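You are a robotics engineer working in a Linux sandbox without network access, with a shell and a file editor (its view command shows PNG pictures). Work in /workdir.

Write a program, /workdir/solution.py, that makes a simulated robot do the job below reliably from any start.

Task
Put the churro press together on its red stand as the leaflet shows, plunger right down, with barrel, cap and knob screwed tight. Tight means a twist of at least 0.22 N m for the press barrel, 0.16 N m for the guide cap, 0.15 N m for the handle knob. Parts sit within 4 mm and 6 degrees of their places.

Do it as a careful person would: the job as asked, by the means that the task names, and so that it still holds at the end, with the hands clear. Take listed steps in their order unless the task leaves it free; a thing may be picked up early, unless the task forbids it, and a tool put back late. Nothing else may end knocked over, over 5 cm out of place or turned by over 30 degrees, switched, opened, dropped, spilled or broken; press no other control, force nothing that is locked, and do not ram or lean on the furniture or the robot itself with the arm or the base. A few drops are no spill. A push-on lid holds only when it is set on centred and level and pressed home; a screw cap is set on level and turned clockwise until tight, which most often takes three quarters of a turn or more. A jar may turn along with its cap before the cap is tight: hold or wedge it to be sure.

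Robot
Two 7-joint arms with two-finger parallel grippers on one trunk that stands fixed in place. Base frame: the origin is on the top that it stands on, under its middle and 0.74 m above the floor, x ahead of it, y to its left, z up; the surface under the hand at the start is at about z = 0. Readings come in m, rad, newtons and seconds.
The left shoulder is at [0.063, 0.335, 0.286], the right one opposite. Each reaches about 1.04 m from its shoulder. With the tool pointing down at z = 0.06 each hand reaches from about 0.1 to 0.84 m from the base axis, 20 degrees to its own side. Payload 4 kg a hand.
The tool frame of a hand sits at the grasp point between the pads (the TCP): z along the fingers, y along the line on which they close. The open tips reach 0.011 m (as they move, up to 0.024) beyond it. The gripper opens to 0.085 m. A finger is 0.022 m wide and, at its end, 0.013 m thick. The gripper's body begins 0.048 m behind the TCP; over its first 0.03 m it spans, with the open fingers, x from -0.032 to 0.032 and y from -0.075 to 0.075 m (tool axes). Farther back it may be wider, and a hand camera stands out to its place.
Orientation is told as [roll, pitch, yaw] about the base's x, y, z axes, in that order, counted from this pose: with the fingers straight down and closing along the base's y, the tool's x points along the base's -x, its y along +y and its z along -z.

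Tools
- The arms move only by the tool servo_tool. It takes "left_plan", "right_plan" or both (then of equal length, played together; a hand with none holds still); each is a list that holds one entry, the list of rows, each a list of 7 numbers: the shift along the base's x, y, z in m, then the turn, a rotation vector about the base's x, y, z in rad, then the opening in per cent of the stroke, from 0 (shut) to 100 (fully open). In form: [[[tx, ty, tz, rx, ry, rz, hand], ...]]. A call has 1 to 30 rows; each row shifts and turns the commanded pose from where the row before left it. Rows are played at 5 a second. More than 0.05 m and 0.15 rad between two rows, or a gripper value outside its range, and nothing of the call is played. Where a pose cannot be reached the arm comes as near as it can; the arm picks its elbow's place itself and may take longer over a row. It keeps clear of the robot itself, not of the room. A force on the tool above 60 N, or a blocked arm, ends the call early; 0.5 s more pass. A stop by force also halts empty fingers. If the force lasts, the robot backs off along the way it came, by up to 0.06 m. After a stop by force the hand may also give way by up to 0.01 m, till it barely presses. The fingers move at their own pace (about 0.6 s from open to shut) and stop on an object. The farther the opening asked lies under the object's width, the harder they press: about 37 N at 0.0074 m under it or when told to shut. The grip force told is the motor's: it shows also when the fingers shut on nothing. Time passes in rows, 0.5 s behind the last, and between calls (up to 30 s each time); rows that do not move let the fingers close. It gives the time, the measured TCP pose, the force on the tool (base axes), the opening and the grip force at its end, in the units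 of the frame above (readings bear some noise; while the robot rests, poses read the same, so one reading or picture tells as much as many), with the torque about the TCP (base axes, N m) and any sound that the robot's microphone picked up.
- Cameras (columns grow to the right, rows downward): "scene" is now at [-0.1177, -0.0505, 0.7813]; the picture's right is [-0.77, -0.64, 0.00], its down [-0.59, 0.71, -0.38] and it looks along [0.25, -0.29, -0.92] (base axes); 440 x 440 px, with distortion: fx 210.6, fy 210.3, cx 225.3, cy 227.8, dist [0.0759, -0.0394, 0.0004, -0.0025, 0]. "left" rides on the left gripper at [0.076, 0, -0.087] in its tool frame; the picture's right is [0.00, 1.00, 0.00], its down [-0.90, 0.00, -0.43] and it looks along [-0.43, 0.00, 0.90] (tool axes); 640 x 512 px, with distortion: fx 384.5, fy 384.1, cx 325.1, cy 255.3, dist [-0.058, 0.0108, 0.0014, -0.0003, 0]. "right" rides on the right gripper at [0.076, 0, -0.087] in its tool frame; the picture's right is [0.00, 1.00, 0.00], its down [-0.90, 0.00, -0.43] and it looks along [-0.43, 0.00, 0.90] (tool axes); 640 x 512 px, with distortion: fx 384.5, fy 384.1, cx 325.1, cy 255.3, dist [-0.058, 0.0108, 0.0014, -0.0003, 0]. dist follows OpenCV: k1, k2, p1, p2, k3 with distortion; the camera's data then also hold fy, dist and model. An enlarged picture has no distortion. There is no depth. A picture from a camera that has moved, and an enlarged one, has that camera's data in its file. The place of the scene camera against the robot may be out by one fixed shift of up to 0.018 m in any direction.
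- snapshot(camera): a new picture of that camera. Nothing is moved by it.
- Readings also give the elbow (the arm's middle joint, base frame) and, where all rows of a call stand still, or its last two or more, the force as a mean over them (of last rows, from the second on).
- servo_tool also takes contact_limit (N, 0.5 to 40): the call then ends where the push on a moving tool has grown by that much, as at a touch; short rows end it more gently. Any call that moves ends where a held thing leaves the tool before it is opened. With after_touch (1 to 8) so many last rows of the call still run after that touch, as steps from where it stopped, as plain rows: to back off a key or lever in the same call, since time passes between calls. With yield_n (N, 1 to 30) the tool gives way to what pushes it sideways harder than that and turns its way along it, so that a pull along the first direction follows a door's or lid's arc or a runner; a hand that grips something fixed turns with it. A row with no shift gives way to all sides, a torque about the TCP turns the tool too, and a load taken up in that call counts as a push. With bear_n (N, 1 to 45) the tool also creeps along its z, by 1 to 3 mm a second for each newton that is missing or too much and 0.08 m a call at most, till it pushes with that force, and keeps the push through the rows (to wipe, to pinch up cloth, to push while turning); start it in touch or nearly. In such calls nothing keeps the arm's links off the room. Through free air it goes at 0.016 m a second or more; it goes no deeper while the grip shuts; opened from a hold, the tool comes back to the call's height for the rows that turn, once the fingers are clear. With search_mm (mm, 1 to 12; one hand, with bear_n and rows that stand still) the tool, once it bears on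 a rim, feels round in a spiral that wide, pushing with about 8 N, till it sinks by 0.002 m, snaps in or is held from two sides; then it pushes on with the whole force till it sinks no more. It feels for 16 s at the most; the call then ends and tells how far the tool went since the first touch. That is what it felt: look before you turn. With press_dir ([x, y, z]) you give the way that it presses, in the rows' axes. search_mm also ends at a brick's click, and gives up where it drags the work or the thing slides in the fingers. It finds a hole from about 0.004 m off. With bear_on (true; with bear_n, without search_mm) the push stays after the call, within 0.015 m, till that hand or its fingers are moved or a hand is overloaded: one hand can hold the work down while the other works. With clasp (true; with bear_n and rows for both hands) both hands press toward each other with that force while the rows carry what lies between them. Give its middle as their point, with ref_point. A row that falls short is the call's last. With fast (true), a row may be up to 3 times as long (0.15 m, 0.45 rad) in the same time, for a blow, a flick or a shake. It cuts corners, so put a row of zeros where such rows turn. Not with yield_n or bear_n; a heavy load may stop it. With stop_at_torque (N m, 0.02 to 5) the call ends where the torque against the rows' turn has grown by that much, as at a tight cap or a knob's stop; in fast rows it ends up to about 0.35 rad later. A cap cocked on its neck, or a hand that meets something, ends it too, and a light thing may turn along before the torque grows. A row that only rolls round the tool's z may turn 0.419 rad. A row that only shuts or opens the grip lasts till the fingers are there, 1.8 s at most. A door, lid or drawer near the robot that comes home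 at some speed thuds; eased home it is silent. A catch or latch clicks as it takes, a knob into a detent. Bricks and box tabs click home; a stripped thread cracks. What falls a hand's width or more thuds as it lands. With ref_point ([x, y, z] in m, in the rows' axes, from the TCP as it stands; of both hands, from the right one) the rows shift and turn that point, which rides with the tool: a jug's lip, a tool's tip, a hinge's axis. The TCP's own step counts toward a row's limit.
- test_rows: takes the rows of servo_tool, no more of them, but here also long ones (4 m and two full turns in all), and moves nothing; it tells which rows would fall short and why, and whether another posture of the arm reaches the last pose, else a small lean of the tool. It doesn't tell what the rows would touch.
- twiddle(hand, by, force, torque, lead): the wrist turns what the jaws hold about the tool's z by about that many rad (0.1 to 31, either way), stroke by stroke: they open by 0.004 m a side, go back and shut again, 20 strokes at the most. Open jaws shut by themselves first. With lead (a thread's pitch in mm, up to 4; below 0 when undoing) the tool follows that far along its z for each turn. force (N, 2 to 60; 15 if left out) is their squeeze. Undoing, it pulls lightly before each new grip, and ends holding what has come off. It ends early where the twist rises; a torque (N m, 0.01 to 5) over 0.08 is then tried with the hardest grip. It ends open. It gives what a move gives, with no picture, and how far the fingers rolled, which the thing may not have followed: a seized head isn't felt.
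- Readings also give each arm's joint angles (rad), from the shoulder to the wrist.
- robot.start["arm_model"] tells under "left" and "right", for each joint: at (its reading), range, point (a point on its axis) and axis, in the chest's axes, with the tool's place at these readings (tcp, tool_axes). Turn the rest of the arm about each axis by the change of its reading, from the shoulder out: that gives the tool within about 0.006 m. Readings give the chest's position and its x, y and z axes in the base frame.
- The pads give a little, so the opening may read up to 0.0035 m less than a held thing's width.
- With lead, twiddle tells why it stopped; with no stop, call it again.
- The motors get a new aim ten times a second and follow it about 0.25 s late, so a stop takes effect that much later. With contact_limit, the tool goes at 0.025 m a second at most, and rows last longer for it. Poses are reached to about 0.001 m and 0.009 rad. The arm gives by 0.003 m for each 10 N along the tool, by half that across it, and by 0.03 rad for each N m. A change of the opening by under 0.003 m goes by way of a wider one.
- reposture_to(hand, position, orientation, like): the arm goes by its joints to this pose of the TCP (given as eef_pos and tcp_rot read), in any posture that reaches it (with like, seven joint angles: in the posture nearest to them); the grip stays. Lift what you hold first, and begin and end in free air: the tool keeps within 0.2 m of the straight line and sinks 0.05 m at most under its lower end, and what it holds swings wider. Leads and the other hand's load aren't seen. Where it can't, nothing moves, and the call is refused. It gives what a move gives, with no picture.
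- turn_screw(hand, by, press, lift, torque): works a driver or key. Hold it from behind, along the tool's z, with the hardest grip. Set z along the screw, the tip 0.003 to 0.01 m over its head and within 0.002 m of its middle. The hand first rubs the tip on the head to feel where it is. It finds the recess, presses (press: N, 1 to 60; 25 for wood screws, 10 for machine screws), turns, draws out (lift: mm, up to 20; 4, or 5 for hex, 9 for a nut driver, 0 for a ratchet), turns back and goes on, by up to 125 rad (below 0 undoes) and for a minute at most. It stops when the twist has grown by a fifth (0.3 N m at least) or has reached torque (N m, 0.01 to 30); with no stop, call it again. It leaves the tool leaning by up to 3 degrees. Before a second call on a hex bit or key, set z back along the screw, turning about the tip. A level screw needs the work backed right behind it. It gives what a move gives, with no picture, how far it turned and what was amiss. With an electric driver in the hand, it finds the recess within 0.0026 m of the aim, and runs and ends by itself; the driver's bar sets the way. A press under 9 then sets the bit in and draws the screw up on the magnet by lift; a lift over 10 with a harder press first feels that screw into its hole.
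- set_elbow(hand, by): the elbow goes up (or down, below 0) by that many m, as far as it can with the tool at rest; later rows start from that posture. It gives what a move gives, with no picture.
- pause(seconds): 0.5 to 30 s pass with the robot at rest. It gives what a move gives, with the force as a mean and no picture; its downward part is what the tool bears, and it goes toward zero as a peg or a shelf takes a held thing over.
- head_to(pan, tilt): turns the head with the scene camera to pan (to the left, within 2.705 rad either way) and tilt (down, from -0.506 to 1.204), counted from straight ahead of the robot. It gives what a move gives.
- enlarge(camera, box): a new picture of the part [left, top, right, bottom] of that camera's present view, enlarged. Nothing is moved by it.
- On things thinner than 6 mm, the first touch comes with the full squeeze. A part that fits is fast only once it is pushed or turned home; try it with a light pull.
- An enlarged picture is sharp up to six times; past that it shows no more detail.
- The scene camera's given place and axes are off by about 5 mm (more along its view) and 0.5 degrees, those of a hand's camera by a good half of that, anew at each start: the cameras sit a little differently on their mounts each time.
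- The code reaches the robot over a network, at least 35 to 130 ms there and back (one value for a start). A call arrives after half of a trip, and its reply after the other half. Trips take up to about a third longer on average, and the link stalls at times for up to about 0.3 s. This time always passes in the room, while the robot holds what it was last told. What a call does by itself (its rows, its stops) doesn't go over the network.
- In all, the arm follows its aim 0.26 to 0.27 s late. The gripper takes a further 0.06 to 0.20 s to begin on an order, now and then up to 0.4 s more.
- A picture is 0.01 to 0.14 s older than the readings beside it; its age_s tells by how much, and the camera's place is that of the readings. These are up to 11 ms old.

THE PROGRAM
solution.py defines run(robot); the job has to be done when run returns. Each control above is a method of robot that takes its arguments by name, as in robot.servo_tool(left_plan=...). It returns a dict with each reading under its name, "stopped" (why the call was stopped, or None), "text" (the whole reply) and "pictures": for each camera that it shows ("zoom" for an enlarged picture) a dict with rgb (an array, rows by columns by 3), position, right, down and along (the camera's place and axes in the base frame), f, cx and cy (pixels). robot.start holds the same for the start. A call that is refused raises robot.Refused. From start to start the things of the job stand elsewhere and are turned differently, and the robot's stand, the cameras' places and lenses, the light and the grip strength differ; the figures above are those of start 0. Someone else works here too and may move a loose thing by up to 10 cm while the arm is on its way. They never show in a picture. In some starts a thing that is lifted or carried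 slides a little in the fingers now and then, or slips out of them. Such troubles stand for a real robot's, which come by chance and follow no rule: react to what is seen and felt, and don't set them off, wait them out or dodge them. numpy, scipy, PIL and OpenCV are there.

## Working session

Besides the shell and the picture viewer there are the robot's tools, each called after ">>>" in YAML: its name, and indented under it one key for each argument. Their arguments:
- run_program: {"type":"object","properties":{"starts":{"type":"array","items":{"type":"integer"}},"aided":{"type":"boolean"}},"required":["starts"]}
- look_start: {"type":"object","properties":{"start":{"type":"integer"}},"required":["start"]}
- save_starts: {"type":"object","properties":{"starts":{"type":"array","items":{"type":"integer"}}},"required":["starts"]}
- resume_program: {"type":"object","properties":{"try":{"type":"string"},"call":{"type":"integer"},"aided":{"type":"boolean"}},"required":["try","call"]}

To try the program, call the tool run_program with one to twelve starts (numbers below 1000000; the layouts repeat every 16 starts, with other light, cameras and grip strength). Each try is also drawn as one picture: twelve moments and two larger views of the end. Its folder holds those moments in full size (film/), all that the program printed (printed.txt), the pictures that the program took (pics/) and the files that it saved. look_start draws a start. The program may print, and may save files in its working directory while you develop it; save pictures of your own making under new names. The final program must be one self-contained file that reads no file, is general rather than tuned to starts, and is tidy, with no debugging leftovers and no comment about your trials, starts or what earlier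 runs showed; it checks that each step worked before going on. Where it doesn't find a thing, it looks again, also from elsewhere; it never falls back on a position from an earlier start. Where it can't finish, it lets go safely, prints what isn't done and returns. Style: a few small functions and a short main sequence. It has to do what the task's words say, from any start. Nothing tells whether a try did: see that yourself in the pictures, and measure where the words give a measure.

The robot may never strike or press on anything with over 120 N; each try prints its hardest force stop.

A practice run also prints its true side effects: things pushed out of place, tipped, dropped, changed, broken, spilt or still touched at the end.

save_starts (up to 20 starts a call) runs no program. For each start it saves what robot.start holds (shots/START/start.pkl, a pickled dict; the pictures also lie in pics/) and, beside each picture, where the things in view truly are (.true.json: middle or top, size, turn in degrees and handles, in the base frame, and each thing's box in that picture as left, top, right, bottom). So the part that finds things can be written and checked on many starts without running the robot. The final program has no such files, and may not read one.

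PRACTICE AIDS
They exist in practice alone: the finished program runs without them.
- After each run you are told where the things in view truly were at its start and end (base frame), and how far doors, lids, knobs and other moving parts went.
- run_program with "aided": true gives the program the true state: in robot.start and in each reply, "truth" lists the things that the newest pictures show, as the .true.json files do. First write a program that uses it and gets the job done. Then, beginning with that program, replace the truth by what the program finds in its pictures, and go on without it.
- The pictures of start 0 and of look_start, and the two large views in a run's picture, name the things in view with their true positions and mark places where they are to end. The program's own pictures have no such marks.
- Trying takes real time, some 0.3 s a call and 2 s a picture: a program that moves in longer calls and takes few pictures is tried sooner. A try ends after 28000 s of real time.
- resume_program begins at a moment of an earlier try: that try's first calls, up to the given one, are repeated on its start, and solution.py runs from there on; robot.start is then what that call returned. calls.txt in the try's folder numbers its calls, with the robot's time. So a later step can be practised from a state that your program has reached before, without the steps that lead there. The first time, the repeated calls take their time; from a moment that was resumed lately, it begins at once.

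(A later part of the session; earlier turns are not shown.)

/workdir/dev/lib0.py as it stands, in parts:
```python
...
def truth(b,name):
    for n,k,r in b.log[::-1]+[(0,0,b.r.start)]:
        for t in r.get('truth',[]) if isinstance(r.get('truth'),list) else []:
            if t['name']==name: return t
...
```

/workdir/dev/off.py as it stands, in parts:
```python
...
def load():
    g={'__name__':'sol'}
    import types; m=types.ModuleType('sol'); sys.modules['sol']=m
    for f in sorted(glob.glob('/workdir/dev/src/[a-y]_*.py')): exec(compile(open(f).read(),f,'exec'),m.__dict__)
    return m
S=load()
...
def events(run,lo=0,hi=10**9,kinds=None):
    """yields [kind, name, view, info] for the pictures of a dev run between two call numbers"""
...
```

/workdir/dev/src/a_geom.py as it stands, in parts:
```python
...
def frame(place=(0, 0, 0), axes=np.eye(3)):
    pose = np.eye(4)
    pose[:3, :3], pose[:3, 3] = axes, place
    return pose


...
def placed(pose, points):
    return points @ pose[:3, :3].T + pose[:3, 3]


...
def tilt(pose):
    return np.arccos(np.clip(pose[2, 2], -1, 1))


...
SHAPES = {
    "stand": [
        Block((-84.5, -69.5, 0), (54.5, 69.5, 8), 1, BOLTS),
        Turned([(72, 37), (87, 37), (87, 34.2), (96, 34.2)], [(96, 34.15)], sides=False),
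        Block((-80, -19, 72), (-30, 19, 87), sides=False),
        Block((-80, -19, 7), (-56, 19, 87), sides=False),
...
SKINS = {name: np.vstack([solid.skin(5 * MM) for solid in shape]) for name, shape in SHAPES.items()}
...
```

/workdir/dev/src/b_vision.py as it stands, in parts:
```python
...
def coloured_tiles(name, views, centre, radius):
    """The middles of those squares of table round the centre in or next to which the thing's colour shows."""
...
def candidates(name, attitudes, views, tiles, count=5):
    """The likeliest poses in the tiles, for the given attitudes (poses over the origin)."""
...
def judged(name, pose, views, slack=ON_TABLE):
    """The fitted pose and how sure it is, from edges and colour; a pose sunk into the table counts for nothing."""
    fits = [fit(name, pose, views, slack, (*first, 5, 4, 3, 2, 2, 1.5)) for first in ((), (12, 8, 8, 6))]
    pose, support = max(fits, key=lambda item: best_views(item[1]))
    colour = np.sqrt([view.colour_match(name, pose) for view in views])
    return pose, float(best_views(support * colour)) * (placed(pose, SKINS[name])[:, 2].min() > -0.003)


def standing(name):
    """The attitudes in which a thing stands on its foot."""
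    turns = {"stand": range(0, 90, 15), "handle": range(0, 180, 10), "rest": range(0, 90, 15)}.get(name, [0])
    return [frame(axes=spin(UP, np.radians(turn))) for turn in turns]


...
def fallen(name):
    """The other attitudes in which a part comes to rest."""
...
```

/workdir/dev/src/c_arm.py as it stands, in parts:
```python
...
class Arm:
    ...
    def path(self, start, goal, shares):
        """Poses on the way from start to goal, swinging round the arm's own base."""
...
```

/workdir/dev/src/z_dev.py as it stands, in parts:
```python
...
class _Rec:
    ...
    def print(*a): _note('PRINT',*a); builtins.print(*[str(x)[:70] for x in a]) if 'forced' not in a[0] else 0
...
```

```bash
cd /workdir && cat > /tmp/t24.py <<'E'
import sys,re; sys.path.insert(0,'/workdir/dev')
from off import *
np.set_printoptions(suppress=True,precision=3,linewidth=200)
PP={p.name:p for p in (S.NOZZLE,S.BARREL,S.PLUNGER,S.CAP,S.HANDLE,S.KNOB)}
for arg in sys.argv[1:]:
    run,name,lo,hi=arg.split(':'); E=[e[2] for e in events('025_start'+run,int(lo),int(hi))]
    st=E[0].stand; part=PP[name]
    fixed=[(S.SHAPES['stand'],st)]+[(S.SHAPES[n],S.frame(st[:3,3]+PP[n].home*S.UP)) for n in list(PP)[:list(PP).index(name)]]
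    H=[v for v in E if abs(v.tool[2,3]-0.4)<0.004 and S.tilt(v.tool)>3.1]
    groups=[]
    for v in H:
        if groups and v.i-groups[-1][-1].i==3: groups[-1].append(v)
        else: groups.append([v])
    for V in [g for g in groups if len(g)==6]:
        for v in V: v.fixed=fixed
        tr=next((v.truth[name] for v in V if name in v.truth),None); t=time.time()
        att=S.standing(name)+S.fallen(name); tiles=S.coloured_tiles(name,V,st[:3,3],0.5)
        C=S.candidates(name,att,V,tiles,8); J=[S.judged(name,c,V) for c in C]
        mid=lambda p:S.placed(p,(S.SKINS[name].min(0)+S.SKINS[name].max(0))/2)
        print(run,name,V[0].i,'tiles',len(tiles),'truth',tr and (tr['centre'],tr['tilt']),[(round(s,2),round(1e3*np.linalg.norm(mid(p)[:2]-tr['centre'][:2])) if tr else mid(p)[:2].round(2).tolist(),round(np.degrees(S.tilt(p)))) for p,s in J],round(time.time()-t),flush=True)
    del E,H,groups
E
(ulimit -v 3000000; export OMP_NUM_THREADS=1; timeout 560 python3 /tmp/t24.py 120:nozzle:61:104 114:plunger:325:415 122:nozzle:60:120 > /tmp/a.txt 2>&1 & timeout 560 python3 /tmp/t24.py 121:barrel:295:380 117:knob:620:700 > /tmp/b.txt 2>&1; wait); cat /tmp/a.txt /tmp/b.txt; grep -E "DROP knob" runs/025_start117/notes.txt
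```

```text
120 nozzle 66 tiles 18 truth ([0.078, -0.215, 0.021], 63) [(np.float64(0.2), 2, 104), (np.float64(0.28), 5, 104), (np.float64(0.43), 1, 63), (np.float64(0.29), 5, 104), (np.float64(0.43), 1, 63), (np.float64(0.2), 3, 180), (np.float64(0.2), 9, 63), (np.float64(0.2), 9, 63)] 11
120 nozzle 87 tiles 17 truth ([0.078, -0.215, 0.021], 63) [(np.float64(0.45), 1, 63), (np.float64(0.26), 5, 104), (np.float64(0.44), 1, 63), (np.float64(0.22), 9, 180), (np.float64(0.22), 1, 104), (np.float64(0.24), 12, 63), (np.float64(0.21), 11, 63), (np.float64(0.23), 1, 104)] 10
114 plunger 360 tiles 92 truth ([0.218, -0.013, 0.031], 84) [(np.float64(0.22), 333, 97), (np.float64(0.24), 300, 0), (np.float64(0.29), 324, 97), (np.float64(0.2), 342, 97), (np.float64(0.22), 6, 97), (np.float64(0.2), 334, 97), (np.float64(0.2), 624, 97), (np.float64(0.21), 321, 97)] 26
114 plunger 390 tiles 87 truth ([0.218, -0.013, 0.031], 84) [(np.float64(0.26), 329, 97), (np.float64(0.22), 406, 97), (np.float64(0.23), 493, 97), (np.float64(0.25), 329, 97), (np.float64(0.19), 322, 97), (np.float64(0.17), 476, 97), (np.float64(0.25), 419, 97), (np.float64(0.21), 324, 97)] 24
122 nozzle 65 tiles 16 truth ([0.264, -0.388, 0.032], 128) [(np.float64(0.28), 17, 63), (np.float64(0.3), 3, 104), (np.float64(0.27), 17, 63), (np.float64(0.25), 2, 0), (np.float64(0.27), 15, 63), (np.float64(0.28), 5, 104), (np.float64(0.25), 10, 180), (np.float64(0.3), 16, 63)] 10
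122 nozzle 94 tiles 11 truth ([0.264, -0.388, 0.032], 128) [(np.float64(0.31), 16, 63), (np.float64(0.27), 17, 63), (np.float64(0.32), 16, 63), (np.float64(0.28), 16, 63), (np.float64(0.28), 5, 104), (np.float64(0.25), 4, 104), (np.float64(0.23), 16, 63), (np.float64(0.3), 16, 63)] 7
121 barrel 300 tiles 84 truth ([0.233, -0.939, 0.027], 90) [(np.float64(0.19), 720, 90), (np.float64(0.04), 390, 0), (np.float64(0.19), 625, 0), (np.float64(0.16), 640, 90), (np.float64(0.16), 619, 0), (np.float64(0.15), 306, 90), (np.float64(0.15), 658, 90), (np.float64(0.14), 391, 90)] 13
121 barrel 329 tiles 89 truth ([0.233, -0.939, 0.027], 90) [(np.float64(0.24), 647, 90), (np.float64(0.22), 608, 0), (np.float64(0.12), 649, 90), (np.float64(0.16), 633, 90), (np.float64(0.12), 650, 90), (np.float64(0.15), 498, 90), (np.float64(0.15), 661, 90), (np.float64(0.12), 590, 90)] 14
121 barrel 353 tiles 95 truth ([0.233, -0.939, 0.027], 90) [(np.float64(0.32), 0, 90), (np.float64(0.19), 654, 90), (np.float64(0.15), 125, 90), (np.float64(0.15), 649, 90), (np.float64(0.17), 631, 90), (np.float64(0.12), 648, 90), (np.float64(0.14), 212, 90), (np.float64(0.13), 368, 90)] 14
117 knob 631 tiles 69 truth ([0.536, -0.91, -0.725], 180) [(np.float64(0.05), 616, 67), (np.float64(0.03), 608, 67), (np.float64(0.03), 609, 90), (np.float64(0.07), 605, 67), (np.float64(0.03), 603, 90), (np.float64(0.01), 596, 180), (np.float64(0.04), 603, 90), (np.float64(0.06), 600, 90)] 32
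117 knob 665 tiles 56 truth ([0.536, -0.91, -0.725], 180) [(np.float64(0.12), 880, 0), (np.float64(0.0), 563, 67), (np.float64(0.08), 365, 0), (np.float64(0.2), 552, 67), (np.float64(0.09), 305, 90), (np.float64(0.1), 822, 67), (np.float64(0.11), 461, 67), (np.float64(0.05), 536, 67)] 27
 573 1082.0 DROP knob [0.1451, -0.4304, 0.2199] 0.0001
```

```bash
cd /workdir && grep -l flipped runs/025_*/notes.txt; for f in $(grep -l flipped runs/025_*/notes.txt | head -3); do echo $f; grep -E "flipped|screwed barrel|== turn barrel|search barrel|placed barrel" $f | sed -E "s/\{'centre.*//" | cut -c1-150; done; grep -h "min elbow" runs/025_*/notes.txt | awk '{print $NF}' | tr '\n' ' '
```

```text
runs/025_start118/notes.txt
runs/025_start119/notes.txt
runs/025_start123/notes.txt
runs/025_start118/notes.txt
 208    0.0 placed barrel False [0.09]  
 239    0.0 search barrel [ 184.3 -459.8   27. ] ax [ 0.3 57.1] yaw 180 tilt 85 mid [ 185. -403.   32.] 
 239    0.0 flipped on purpose
 239    0.0 == turn barrel from tilt 95 slant 40 to [297.7 -59.7   0. ] ax [-0. -0.] yaw -131 tilt 0 end slant 55 cpu 75
 286    0.0 search barrel [297.6 -58.4   0. ] ax [0. 0.] yaw -0 tilt 0 mid [298. -58.  57.] 
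 316    0.0 placed barrel True [0.7] [ 207.5 -299.8   94.2] ax [-0.1 -0. ] yaw -37 
 350  649.9 screwed barrel 15.8
 353    0.0 placed barrel True [0.69] [ 207.5 -299.7   89.3] ax [-0.  -0.1] yaw 0 
runs/025_start119/notes.txt
 247    0.0 placed barrel False [0.09]  
 278    0.0 search barrel [ 215.2 -376.2   27. ] ax [47.  32.7] yaw 125 tilt 90 mid [ 262. -343.   27.] 
 278    0.0 flipped on purpose
 310    0.0 search barrel [ 215.3 -376.3   27. ] ax [47.  32.7] yaw 125 tilt 90 mid [ 262. -344.   27.] 
 342    0.0 search barrel [ 215.2 -376.3   27. ] ax [47.  32.7] yaw 125 tilt 90 mid [ 262. -344.   27.] 
 374    0.0 search barrel [ 215.3 -376.4   27. ] ax [47.  32.8] yaw 125 tilt 90 mid [ 262. -344.   27.] 
 406    0.0 search barrel [ 215.3 -376.4   27. ] ax [47.  32.8] yaw 125 tilt 90 mid [ 262. -344.   27.] 
 438    0.0 search barrel [ 215.4 -376.3   27. ] ax [47.  32.8] yaw 125 tilt 90 mid [ 262. -344.   27.] 
 470    0.0 search barrel [ 215.2 -376.5   27. ] ax [47.  32.8] yaw 125 tilt 90 mid [ 262. -344.   27.] 
runs/025_start123/notes.txt
 150    0.0 placed barrel False [0.14]  
 181    0.0 search barrel [ 111.8 -713.6   27. ] ax [  0.9 -57.3] yaw 1 tilt 90 mid [ 113. -771.   27.] 
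 181    0.0 flipped on purpose
 181    0.0 == turn barrel from tilt 90 slant 30 to [   8.4 -699.9    0. ] ax [ 0. -0.] yaw -98 tilt 0 end slant 60 cpu 59
 227    0.0 search barrel [   9.3 -699.8    0. ] ax [0. 0.] yaw 0 tilt 0 mid [   9. -700.   57.] None
 251    0.0 placed barrel True [0.44] [ 158.7 -550.    94.9] ax [-0.2  0. ] yaw 32 
 314  631.5 screwed barrel 33.8
 314  631.5 == turn barrel from tilt 180 slant 45 to [ 317.2 -315.3   27. ] ax [ -9.1 -56.6] yaw 112 tilt 90 end slant 45 cpu 78
 363    0.0 search barrel [ 334.6 -318.1   27. ] ax [ -8.8 -56.6] yaw -9 tilt 90 mid [ 326. -375.   27.] 
 363    0.0 == turn barrel from tilt 90 slant 45 to [   8.4 -699.9    0. ] ax [ 0. -0.] yaw -98 tilt 0 end slant 45 cpu 97
 409    0.0 search barrel [   8.5 -699.1    0. ] ax [0. 0.] yaw 0 tilt 0 mid [   9. -699.   57.] 
 440    0.0 placed barrel True [0.66] [ 158.2 -549.5   94.6] ax [ 0.1 -0.1] yaw 32 
 468  972.9 screwed barrel 15.9
 471    0.0 placed barrel True [0.64] [ 158.2 -549.6   89.5] ax [ 0.1 -0.1] yaw 0 
-0.1065 -0.0014 -0.131 0.0145 -0.1484 -0.1461 -0.1162 -0.1047 -0.141 -0.0555 -0.1518 -0.147 
```

```bash
cd /workdir; cat dev/build.sh; wc -l dev/src/*; cat dev/src/a_geom.py dev/src/b_vision.py
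```

```text
#!/bin/bash
# build.sh [final | "python lines to append"]
cd /workdir/dev/src
if [ "$1" = final ]; then cat [a-y]_*.py > /workdir/solution.py; else cat [a-z]_*.py > /workdir/solution.py; echo "$1" >> /workdir/solution.py; fi
python3 -m py_compile /workdir/solution.py && wc -l /workdir/solution.py; rm -rf /workdir/__pycache__
  255 dev/src/a_geom.py
  324 dev/src/b_vision.py
  153 dev/src/c_arm.py
  218 dev/src/d_bench.py
  454 dev/src/e_job.py
   99 dev/src/z_dev.py
 1503 total
"""Assembles the churro press on its stand: nozzle, barrel, plunger, cap, handle, knob.

The nearer arm finds the parts by fitting their outlines to hand-camera pictures, and sets each
one on the stand's axis by touch. The other hand blocks the handle while the knob is tightened.
"""
import contextlib
import functools
import itertools
from dataclasses import dataclass, replace

import cv2
import numpy as np
from scipy import ndimage
from scipy.linalg import block_diag
from scipy.spatial.transform import Rotation

MM = 0.001
X, Y, UP = np.eye(3)


class Failed(Exception):
    """A step did not work; the message says what was seen or felt."""


# ---------------------------------------------------------------- frames


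def spin(axis, angle):
    return cv2.Rodrigues(np.asarray(axis, float) * angle)[0]


def turn_between(start, goal):
    return Rotation.from_matrix(goal[:3, :3] @ start[:3, :3].T).as_rotvec()


def frame(place=(0, 0, 0), axes=np.eye(3)):
    pose = np.eye(4)
    pose[:3, :3], pose[:3, 3] = axes, place
    return pose


def inverse(pose):
    return frame(-pose[:3, :3].T @ pose[:3, 3], pose[:3, :3].T)


def placed(pose, points):
    return points @ pose[:3, :3].T + pose[:3, 3]


def shifted(pose, shift):
    return frame(pose[:3, 3] + shift, pose[:3, :3])


def turned(pose, axes, about):
    return frame(about + axes @ (pose[:3, 3] - about), axes @ pose[:3, :3])


def differs(pose, others):
    return all((np.abs(pose - other)[:3] @ (0.03, 0.03, 0.03, 1)).max() > 0.015 for other in others)


def unit(v):
    return v / (np.linalg.norm(v, axis=-1, keepdims=True) + 1e-12)


def level(angle):
    return np.array([np.cos(angle), np.sin(angle), 0.0])


def heading(v):
    return np.arctan2(v[1], v[0])


def wrap(angle, period=2 * np.pi):
    return (angle + period / 2) % period - period / 2


def tilt(pose):
    return np.arccos(np.clip(pose[2, 2], -1, 1))


# ---------------------------------------------------------------- shapes (sizes in mm)


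def strokes(starts, ends, step):
    """Points and directions along straight lines."""
    points, along = [np.zeros((0, 3))], [np.zeros((0, 3))]
    for a, b in zip(starts, ends):
        count = int(np.linalg.norm(b - a) / step + 0.6)
        points.append(a + np.outer((np.arange(count) + 0.5) / max(count, 1), b - a))
        along.append(np.tile(unit(b - a), (count, 1)))
    return np.vstack(points), np.vstack(along)


class Turned:
    """A solid of revolution: its profile as (z, r) from foot to top, and the rims that show as edges."""

    def __init__(self, profile, rims=(), sides=True):
        self.z, self.r = np.array(profile).T * MM
        self.rims, self.sides = np.array(rims).reshape(-1, 2) * MM, sides
        self.corners = np.array([r * level(a) + z * UP for z, r in zip(self.z, self.r) for a in np.arange(8) * np.pi / 4])

    def holds(self, points, skin):
        z, r = points[..., 2], np.hypot(points[..., 0], points[..., 1])
        return (z > self.z[0] + skin) & (z < self.z[-1] - skin) & (r < np.interp(z, self.z, self.r) - skin)

    def distance(self, points):
        z, r = points[..., 2, None], np.hypot(points[..., 0], points[..., 1])[..., None]
        over = np.maximum(self.z[:-1] - z, z - self.z[1:])
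        out = r - np.maximum(self.r[:-1], self.r[1:])
        gap = np.hypot(np.maximum(over, 0), np.maximum(out, 0)) + np.minimum(np.maximum(over, out), 0)
        return gap.min(-1)

    def edges(self, eye, step):
        starts, ends = [], []
        for z0, z1, r0, r1 in zip(self.z, self.z[1:], self.r, self.r[1:]):
            if self.sides and z1 - z0 > 2 * MM:
                cosine = (r0 + (r1 - r0) / (z1 - z0) * (eye[2] - z0)) / (np.hypot(eye[0], eye[1]) + 1e-9)
                for side in (-1, 1) if abs(cosine) < 1 else ():
                    out = level(heading(eye) + side * np.arccos(cosine))
                    starts.append(r0 * out + z0 * UP)
                    ends.append(r1 * out + z1 * UP)
        found = [strokes(starts, ends, step)]
        for z, r in self.rims:
            a = np.linspace(0, 2 * np.pi, max(int(2 * np.pi * r / step), 8), endpoint=False)
            found.append((np.c_[r * np.cos(a), r * np.sin(a), z + 0 * a], np.c_[-np.sin(a), np.cos(a), 0 * a]))
        return [np.vstack(part) for part in zip(*found)]

    def skin(self, step):
        rings = [(z, np.interp(z, self.z, self.r)) for z in np.arange(self.z[0], self.z[-1], 2 * step)]
        return Turned([(0, 0), (1, 0)], np.array(rings + list(zip(self.z, self.r))) / MM, False).edges(UP, step)[0]


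class Block:
    """A box between two corners, with rounded edges and with lines drawn on it."""

    def __init__(self, low, high, rounding=0.0, lines=(), sides=True):
        low, high = np.array(low) * MM, np.array(high) * MM
        self.middle, self.half, self.rounding = (low + high) / 2, (high - low) / 2, rounding * MM
        self.lines, self.sides = np.array(lines).reshape(-1, 2, 3) * MM, sides
        self.corners = self.middle + self.half * np.array(list(itertools.product((-1, 1), repeat=3)))

    def holds(self, points, skin):
        return self.distance(points) < -skin

    def distance(self, points):
        x, y, z = (np.abs(points[..., i] - self.middle[i]) - self.half[i] + self.rounding for i in range(3))
        outside = np.sqrt(np.maximum(x, 0) ** 2 + np.maximum(y, 0) ** 2 + np.maximum(z, 0) ** 2)
        return outside + np.minimum(np.maximum(np.maximum(x, y), z), 0) - self.rounding

    def edges(self, eye, step):
        core, eye = self.half - self.rounding, eye - self.middle
        starts, ends = list(self.lines[:, 0]), list(self.lines[:, 1])
        for i, a, b in itertools.product(range(3), (-1, 1), (-1, 1)) if self.sides else ():
            j, k = (i + 1) % 3, (i + 2) % 3
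            if (a * eye[j] > core[j]) != (b * eye[k] > core[k]):
                centre, out, half = np.zeros((3, 3))
                centre[j], centre[k], half[i] = a * core[j], b * core[k], core[i]
                out[j], out[k] = a * abs(eye[k] - centre[k]), b * abs(eye[j] - centre[j])
                centre += self.middle + self.rounding * unit(out)
                starts.append(centre - half)
                ends.append(centre + half)
        return strokes(starts, ends, step)

    def skin(self, step):
        ticks = [np.linspace(-h, h, int(np.ceil(2 * h / step)) + 1) for h in self.half]
        grid = np.stack(np.meshgrid(*ticks), -1).reshape(-1, 3)
        return self.middle + grid[(np.abs(grid) > self.half - 1e-6).any(1)]


def polygon(count, radius, centre):
    corners = [centre + radius * level((2 * i + 1) * np.pi / count) for i in range(count)]
    return list(zip(corners, corners[1:] + corners[:1]))


BOLTS = sum((polygon(12, 6.2, (x, y, 12.1)) for x in (-71, 41) for y in (-56, 56)), [])
SHAPES = {
    "stand": [
        Block((-84.5, -69.5, 0), (54.5, 69.5, 8), 1, BOLTS),
        Turned([(72, 37), (87, 37), (87, 34.2), (96, 34.2)], [(96, 34.15)], sides=False),
        Block((-80, -19, 72), (-30, 19, 87), sides=False),
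        Block((-80, -19, 7), (-56, 19, 87), sides=False),
    ],
    "nozzle": [
        Turned(
            [(0, 11.3), (30, 17.4), (30, 26.4), (33, 26.4), (33, 22.8), (47.6, 22.8), (49, 21.2)],
            [(0, 11.3), (30.2, 26.4), (33.2, 26.5), (47.6, 22.8), (49.4, 19.3)],
        )
    ],
    "barrel": [Turned([(0, 27), (114.2, 27)], [(0, 27), (115, 27.2), (114.2, 24)])],
    "plunger": [
        Turned(
            [(1, 23), (3, 23.4), (11, 23.4), (11, 6), (138, 6), (138, 5.5), (156, 5.5), (156, 3), (165, 3)],
            [(1, 23), (11, 23.4)],
        )
    ],
    "cap": [Turned([(0, 31.4), (12, 31.4), (12, 19), (28.4, 19)], [(0, 31.4), (12, 31.5), (28.4, 19), (29.2, 6.4)])],
    "handle": [Block((-65, -11, 0), (65, 11, 19), 5, polygon(4, 6.7, (0, 0, 18.9)) + polygon(4, 6.7, (0, 0, 0)))],
    "knob": [
        Turned(
            [(0, 8.8), (11, 8.8), (14, 14.7), (25, 14.8), (29, 10.7)],
            [(0, 8.8), (14, 14.7), (25, 14.8), (29, 10.7)],
        )
    ],
    "rest": [Block((-34, -34, 0), (34, 34, 34), 0.5, polygon(4, 48, (0, 0, 34))), Turned([(0, 18), (34, 18)], [(34, 18)], False)],
    "arm base": [Turned([(0, 52), (700, 52)])],
}
SKINS = {name: np.vstack([solid.skin(5 * MM) for solid in shape]) for name, shape in SHAPES.items()}
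RAY_STEPS = np.geomspace(1.0, 170, 16) * MM


def edges_seen(shape, pose, eye, step, others):
    """Points and directions of the edges that neither the shape itself nor the others hide from the eye."""
    edges = [solid.edges(placed(inverse(pose), eye), step) for solid in shape]
    points, along = (np.vstack(part) for part in zip(*edges))
    points, along = placed(pose, points), along @ pose[:3, :3].T
    rays, seen = points[:, None] + unit(eye - points)[:, None] * RAY_STEPS[:, None], np.ones(len(points), bool)
    for solids, place in [(shape, pose), *others]:
        local = placed(inverse(place), rays)
        seen &= ~np.any([solid.holds(local, 0.2 * MM).any(1) for solid in solids], axis=0)
    return points[seen], along[seen]


def distance(shape, pose, points):
    local = placed(inverse(pose), points)
    return np.min([solid.distance(local) for solid in shape], axis=0)


def reach_of_tips(width):
    """How far the fingertips stand beyond the grasp point at this opening."""
    return 0.011 + 0.93 * (np.sqrt(0.0571**2 - (width / 2 - 0.0049) ** 2) - 0.043)


@functools.lru_cache
def hand_shape(width):
    """The gripper in its tool frame; the two finger ends come first."""
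    w, tip = width / MM / 2, reach_of_tips(width) / MM
    sided = [
        ((-11, w, tip - 38), (11, w + 13, tip)),
        ((-15, w + 2, tip - 55), (15, w + 30, tip - 36)),
        ((-19, w * 0.6 + 1, tip - 72), (19, w + 16, tip - 46)),
        ((-14, 58, -92), (14, 75, -31)),
    ]
    blocks = [
        Block((low[0], min(s * low[1], s * high[1]), low[2]), (high[0], max(s * low[1], s * high[1]), high[2]))
        for low, high in sided
        for s in (1, -1)
    ]
    return blocks + [
        Block((-19, -36, -100), (19, 36, -47)),
        Block((-55, -16, -118), (96, 16, -82)),
        Block((30, -47, -165), (78, 47, -140)),
        Turned([(-330, 39), (-100, 39)]),
    ]


# ---------------------------------------------------------------- pictures

# Colours against the table's wood, with their spreads: log(red/green), log(green/blue), log(brightness).
TINTS = {
    "wood": ((0, 0, -0.15), (0.04, 0.06, 0.5)),
    "floor": ((0.03, -0.2, -0.85), (0.07, 0.08, 0.4)),
    "stand": ((0.52, -0.27, -0.48), (0.3, 0.15, 0.5)),
    "nozzle": ((0.12, 0.46, -0.62), (0.15, 0.3, 0.6)),
    "barrel": ((-0.06, -0.19, -0.2), (0.12, 0.15, 0.5)),
    "plunger": ((-0.07, -0.19, -0.12), (0.12, 0.15, 0.5)),
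    "cap": ((0.5, -0.15, -0.46), (0.3, 0.15, 0.5)),
    "handle": ((0.09, 0.12, -0.14), (0.06, 0.08, 0.4)),
    "knob": ((-0.03, -0.14, -0.85), (0.15, 0.2, 0.4)),
    "rest": ((0.11, 0.12, -0.2), (0.06, 0.08, 0.5)),
}
WOOD = unit(np.array([0.71, 0.57, 0.39]))
CONTRAST = 2.4 * np.eye(3) - 1.6 * np.outer(WOOD, WOOD)  # stresses changes of colour over shadows on the wood


def likeness(tint, name):
    middle, spread = np.float32(TINTS[name])
    return np.exp(-0.5 * (((tint - middle) / spread) ** 2).sum(-1))


def sample(image, pixels, mode=cv2.INTER_LINEAR):
    return cv2.remap(image, np.ascontiguousarray(pixels, np.float32), None, mode)


class Camera:
    """What is learnt about a hand camera: the correction of its given pose, and how it shows the wood."""

    def __init__(self):
        self.mount, self.wood = np.eye(4), None


class View:
    """One undistorted hand-camera picture; `fixed` lists the (shape, pose) pairs that may hide things."""

    def __init__(self, picture, tool, width, camera, fixed=()):
        self.lens = np.array([[picture["f"], 0, picture["cx"]], [0, picture.get("fy", picture["f"]), picture["cy"]], UP])
        bend = np.array(picture.get("dist", [0.0] * 5))
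        self.rgb = cv2.undistort(np.ascontiguousarray(picture["rgb"]), self.lens, bend)
        axes = np.array([picture["right"], picture["down"], picture["along"]]).T
        self.given = frame(picture["position"], Rotation.from_matrix(axes).as_matrix())
        self.tool, self.camera, self.fixed = tool, camera, fixed
        self.clear = self.beside_fingers(width)
        self.tint = self.tint_against_wood()
        self.slopes, self.field = self.slopes_at(0.7), self.edge_field(1.0, 6.0)
        self.colours = {}

    @property
    def pose(self):
        return self.given @ self.camera.mount

    @property
    def eye(self):
        return self.pose[:3, 3]

    def project(self, points):
        local = placed(inverse(self.pose), points)
        return (local / np.maximum(local[..., 2:], 0.01)) @ self.lens[:2].T

    def shows(self, points):
        return sample(self.clear, self.project(points)[None], cv2.INTER_NEAREST)[0] > 0

    def beside_fingers(self, width):
        clear = np.zeros(self.rgb.shape[:2], np.uint8)
        clear[2:-2, 2:-2] = 1
        for block in hand_shape(width)[:9]:
            corners = self.project(placed(self.tool, block.corners)).round().astype(np.int32)
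            cv2.fillConvexPoly(clear, cv2.convexHull(corners), 0)
        return cv2.erode(clear, np.ones((9, 9), np.uint8))

    def tint_against_wood(self):
        logs = np.log(cv2.blur(self.rgb, (3, 3)).astype(np.float32) + 8)
        tint = np.dstack([logs[..., 0] - logs[..., 1], logs[..., 1] - logs[..., 2], logs.mean(-1)])
        if self.camera.wood is None:
            woody = (np.abs(tint - (0.25, 0.45, 5.0)) < (0.17, 0.22, 0.7)).all(-1)
            self.camera.wood = np.median(tint[woody], axis=0) if woody.mean() > 0.05 else None
        return tint - (np.float32([0.23, 0.39, 4.9]) if self.camera.wood is None else self.camera.wood)

    def slopes_at(self, blur):
        smooth = cv2.GaussianBlur(cv2.transform(self.rgb.astype(np.float32), CONTRAST), (0, 0), blur)
        return cv2.Scharr(smooth, -1, 1, 0, scale=1 / 32), cv2.Scharr(smooth, -1, 0, 1, scale=1 / 32)

    def edge_field(self, blur, faint):
        """Each pixel's edge direction as a doubled angle, of length 0 (plain) to 1 (sharp edge)."""
        gx, gy = self.slopes_at(blur)
        xx, xy, yy = (np.einsum("ijk,ijk->ij", a, b) for a, b in ((gx, gx), (gx, gy), (gy, gy)))
        field = np.dstack([xx - yy, 2 * xy]) * (self.clear / (xx + yy + faint**2))[..., None]
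        return cv2.GaussianBlur(field.astype(np.float32), (0, 0), 0.8)

    def outline(self, name, pose, step):
        """The thing's edges that face the camera: their points, pixels and normals in the picture."""
        points, along = edges_seen(SHAPES[name], pose, self.eye, step, self.fixed)
        pixels = self.project(points)
        return points, pixels, unit(self.project(points + along * MM) - pixels)[:, ::-1] * (1, -1)

    def colour_map(self, name):
        if name not in self.colours:
            self.colours[name] = cv2.blur(likeness(self.tint, name) * self.clear, (7, 7))
        return self.colours[name]

    def colour_match(self, name, pose):
        points = placed(pose, SKINS[name])
        points = points[self.shows(points)]
        if len(points) < 10:
            return 0.0
        return likeness(np.median(sample(self.tint, self.project(points)[None])[0], axis=0), name)


# ---------------------------------------------------------------- fitting outlines to pictures

ON_TABLE = np.diag([0.01, 0.01, 0, 0, 0, 0.2])
ANYHOW = np.diag([0.01, 0.01, 0.01, 0.15, 0.15, 0.2])


def doubled(normals):
    nx, ny = normals.T
    return np.c_[nx * nx - ny * ny, 2 * nx * ny].astype(np.float32).ravel()


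def nearest_edges(view, pixels, normals, reach):
    """The offset and the strength of the edge found along each normal."""
    offsets = np.arange(-reach - 1, reach + 1.01, 0.5)
    gx, gy = (sample(slope, pixels[:, None] + offsets[:, None] * normals[:, None]) for slope in view.slopes)
    nx, ny = normals.T[..., None, None]
    power = np.linalg.norm(gx * nx + gy * ny, axis=-1)
    askew = np.linalg.norm(gy * nx - gx * ny, axis=-1)[:, 1:-1]
    before, here, after = power[:, :-2], power[:, 1:-1], power[:, 2:]
    peaks = here * ((here >= before) & (here > after) & (askew < 0.5 * here + 0.5))
    merit = peaks / (peaks + 25) * np.exp(-0.5 * (offsets[1:-1] / (0.7 * reach)) ** 2)
    best = np.arange(len(pixels)), merit.argmax(1)
    between = 0.25 * (before - after)[best] / np.minimum((before + after - 2 * here)[best], -1e-6)
    return offsets[1:-1][best[1]] + np.clip(between, -0.5, 0.5), peaks[best]


def slid_edges(view, pixels, normals, reach):
    """The offsets along the normals for the shift and scale that suit the whole outline best."""
    ticks, field = np.linspace(-reach, reach, 25), view.edge_field(reach / 12, 120 / reach)
    shifts = np.stack(np.meshgrid(ticks, ticks), -1).reshape(-1, 1, 2)
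    moves = np.vstack([shifts + growth * (pixels - pixels.mean(0)) for growth in (-0.04, -0.02, 0, 0.02, 0.04)])
    few = slice(None, None, 1 + len(pixels) // 120)
    scores = sample(field, pixels[few] + moves[:, few]).reshape(len(moves), -1) @ doubled(normals[few])
    best = moves[(scores * np.exp(-0.2 * (moves[:, few] ** 2).sum(2).mean(1) / reach**2)).argmax()]
    return (normals * best).sum(1)


def edge_equations(view, name, pose, reach):
    """Equations for a small move of the thing (6) and of the camera on its mount (6), and the edges' support."""
    step = max(MM, np.linalg.norm(view.eye - pose[:3, 3]) * 0.008)
    points, pixels, normals = view.outline(name, pose, step)
    clear = view.shows(points) if len(points) else np.zeros(0, bool)
    if clear.sum() < 10:
        return np.zeros((0, 12)), np.zeros(0), np.zeros(0), 0.0
    points, pixels, normals = points[clear], pixels[clear], normals[clear]
    if reach > 8:
        offsets = slid_edges(view, pixels, normals, reach)
        firm = weights = np.full(len(points), 0.5)
    else:
        offsets, power = nearest_edges(view, pixels, normals, reach)
        firm = power**2 / (power**2 + 5.0**2)
        weights = firm / (1 + (offsets / (0.35 * reach)) ** 2) ** 2
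    local = placed(inverse(view.pose), points)
    pull = np.c_[normals, -(normals * local[:, :2]).sum(1) / local[:, 2]] * view.lens[0, 0] / local[:, 2:]
    push = pull @ view.pose[:3, :3].T
    rows = np.c_[push, np.cross(points - pose[:3, 3], push), -pull, -np.cross(local, pull)]
    return rows, offsets, weights, firm @ np.exp(-0.5 * offsets**2) / (len(points) + 0.2 * len(clear))


def nudged(pose, move):
    return frame(pose[:3, 3] + move[:3], spin(move[3:], 1.0) @ pose[:3, :3])


def fit(name, pose, views, slack=ON_TABLE, reaches=(5, 4, 3, 2, 2, 1.5), mount_slack=(0,) * 6):
    """Moves the thing's outline onto the edges in the pictures; the columns of `slack` are its likely moves.

    With `mount_slack` the camera's mount is corrected as well. Returns the pose and each picture's support.
    """
    basis, camera = block_diag(slack, np.diag(mount_slack)), views[0].camera
    total = np.zeros(basis.shape[1])
    for reach in reaches:
        parts = [edge_equations(view, name, pose, reach) for view in views]
        rows, offsets, weights = (np.concatenate([part[i] for part in parts]) for i in range(3))
        rows = rows @ basis
        move = np.linalg.solve(rows.T * weights @ rows + np.eye(len(total)), rows.T * weights @ offsets - total)
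        total += move
        pose = nudged(pose, basis[:6] @ move)
        camera.mount = camera.mount @ nudged(np.eye(4), basis[6:] @ move)
    return pose, np.array([part[3] for part in parts])


# ---------------------------------------------------------------- finding things on the table

RESTING_TILTS = {
    "nozzle": (63, 104, 180),
    "barrel": (90,),
    "plunger": (97,),
    "cap": (90, 127, 180),
    "handle": (),
    "knob": (67, 90, 180),
}
TILE, CELL = 0.096, 0.004
TICKS = np.arange(-TILE / 2, TILE / 2 - 1e-6, CELL, dtype=np.float32)


def best_views(scores):
    """One score from several pictures: a thing has to show in two or three of them."""
    weights = np.array([1.0, 1.0, 0.5])[: len(scores)]
    return np.tensordot(weights / weights.sum(), -np.sort(-np.asarray(scores), axis=0)[: len(weights)], 1)


def swept(view, image, points):
    """The image's values at the points, for each small shift of them along the table."""
    dx, dy = (np.float32(view.project(points + d) - view.project(points - d)) / 0.06 for d in (X * 0.03, Y * 0.03))
    grid = (np.float32(view.project(points)) + TICKS[:, None, None] * dx)[:, None] + TICKS[:, None, None] * dy
    return sample(image, grid.reshape(-1, len(points), 2)).reshape(len(TICKS), len(TICKS), -1)


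def tile_scores(name, pose, view):
    """How well the outline lies on edges and round the thing's colour, for each small shift of the pose."""
    if (np.abs(view.project(pose[:3, 3]) - view.lens[:2, 2]) > (380, 320)).any():
        return np.zeros((len(TICKS), len(TICKS)))
    points, _, normals = view.outline(name, pose, 0.007)
    if len(points) < 10:
        return np.zeros((len(TICKS), len(TICKS)))
    colour = swept(view, view.colour_map(name), placed(pose, SKINS[name][:: len(SKINS[name]) // 23])).mean(-1)
    return swept(view, view.field, points) @ doubled(normals) / len(points) * np.sqrt(np.abs(colour))


def coloured_tiles(name, views, centre, radius):
    """The middles of those squares of table round the centre in or next to which the thing's colour shows."""
    count = np.ceil(radius / TILE - 0.5)
    steps = np.arange(-count, count + 1) * TILE
    tiles = np.array([(centre[0] + x, centre[1] + y, 0) for x in steps for y in steps])
    cells = np.array([(x, y, 0.015) for x in 1.4 * TICKS[::2] for y in 1.4 * TICKS[::2]])
    shown = best_views([sample(view.colour_map(name), view.project(tiles[:, None] + cells)) for view in views])
    return tiles[shown.max(1) > 0.35]


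def candidates(name, attitudes, views, tiles, count=5):
    """The likeliest poses in the tiles, for the given attitudes (poses over the origin)."""
    found, chosen = [], []
    for tile, attitude in itertools.product(tiles, attitudes):
        scores = best_views([tile_scores(name, shifted(attitude, tile), view) for view in views])
        i, j = np.unravel_index(scores.argmax(), scores.shape)
        found.append((scores[i, j], shifted(attitude, tile + (TICKS[i], TICKS[j], 0))))
    for _, pose in sorted(found, key=lambda item: -item[0]):
        if len(chosen) < count and differs(pose, chosen):
            chosen.append(pose)
    return chosen


def judged(name, pose, views, slack=ON_TABLE):
    """The fitted pose and how sure it is, from edges and colour; a pose sunk into the table counts for nothing."""
    fits = [fit(name, pose, views, slack, (*first, 5, 4, 3, 2, 2, 1.5)) for first in ((), (12, 8, 8, 6))]
    pose, support = max(fits, key=lambda item: best_views(item[1]))
    colour = np.sqrt([view.colour_match(name, pose) for view in views])
    return pose, float(best_views(support * colour)) * (placed(pose, SKINS[name])[:, 2].min() > -0.003)


def standing(name):
    """The attitudes in which a thing stands on its foot."""
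    turns = {"stand": range(0, 90, 15), "handle": range(0, 180, 10), "rest": range(0, 90, 15)}.get(name, [0])
    return [frame(axes=spin(UP, np.radians(turn))) for turn in turns]


def laid(name, axes):
    """The pose in which a part turned this way touches the table, with its middle over the origin."""
    skin = SKINS[name] @ axes.T
    return frame(-np.append(skin.mean(0)[:2], skin[:, 2].min()), axes)


def fallen(name):
    """The other attitudes in which a part comes to rest."""
    return [
        laid(name, spin(UP, np.radians(turn)) @ spin(X, np.radians(tipped)))
        for tipped in RESTING_TILTS[name]
        for turn in range(0, 1 if tipped == 180 else 180 if name == "barrel" else 360, 12)
    ]


def best_of(name, poses, views, slack=ON_TABLE):
    return max((judged(name, pose, views, slack) for pose in poses), key=lambda item: item[1], default=(None, 0.0))


def resting(name, poses, views):
    """The best fit with the thing flat on the table, unless one that leans on something is clearly better."""
    flat, free = (best_of(name, poses, views, slack) for slack in (ON_TABLE, ANYHOW))
    return free if free[1] > flat[1] + 0.06 else flat


def find(name, views, centre, radius):
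    """The pose of a thing that stands on its foot within the radius, and how sure it is."""
    return best_of(name, candidates(name, standing(name), views, coloured_tiles(name, views, centre, radius)), views)


def clutter(views, known, centre):
    """Points on whatever else stands on the table: the space through which no picture shows wood or floor."""
    ticks = np.arange(-0.4, 0.4, 0.01), np.arange(-0.55, 0.55, 0.01), np.arange(0.005, 0.28, 0.015)
    grid = np.stack(np.meshgrid(*ticks, indexing="ij"), -1) + centre * (1, 1, 0)
    seen, empty = np.zeros(grid.shape[:3]), np.zeros(grid.shape[:3], bool)
    for view in views:
        bare = np.maximum(likeness(view.tint, "wood"), likeness(view.tint, "floor")) > 0.4
        bare = cv2.erode(np.uint8(bare) * view.clear, np.ones((5, 5), np.uint8))
        pixels = view.project(grid.reshape(len(grid), -1, 3))
        seen += sample(view.clear, pixels, cv2.INTER_NEAREST).reshape(seen.shape)
        empty |= sample(bare, pixels, cv2.INTER_NEAREST).reshape(seen.shape) > 0
    solid = ~empty & (seen > 0)
    solid[..., 0] &= (seen[..., 0] > 1) & (np.min([distance(*thing, grid[:, :, 0]) for thing in known], 0) > 0.025)
    solid[..., 0] = ndimage.binary_opening(solid[..., 0], np.ones((3, 3)))
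    solid = np.logical_and.accumulate(solid, axis=2)
    return grid[solid & ~ndimage.binary_erosion(solid, border_value=1)]


def level_spots(views, known, centre):
    """Points round the centre that have table on all sides: wood shows there, or a known thing stands on it."""
    ticks = np.arange(-0.45, 0.45, 0.01)
    grid = np.array([[(centre[0] + x, centre[1] + y, 0) for y in ticks] for x in ticks])
    table = [sample(view.colour_map("wood"), view.project(grid)) > 0.4 for view in views]
    table += [distance(*thing, grid) < 0.02 for thing in known]
    inside = ndimage.distance_transform_edt(np.pad(np.any(table, axis=0), 1))[1:-1, 1:-1] > 5
    return grid[::3, ::3][inside[::3, ::3]]
```

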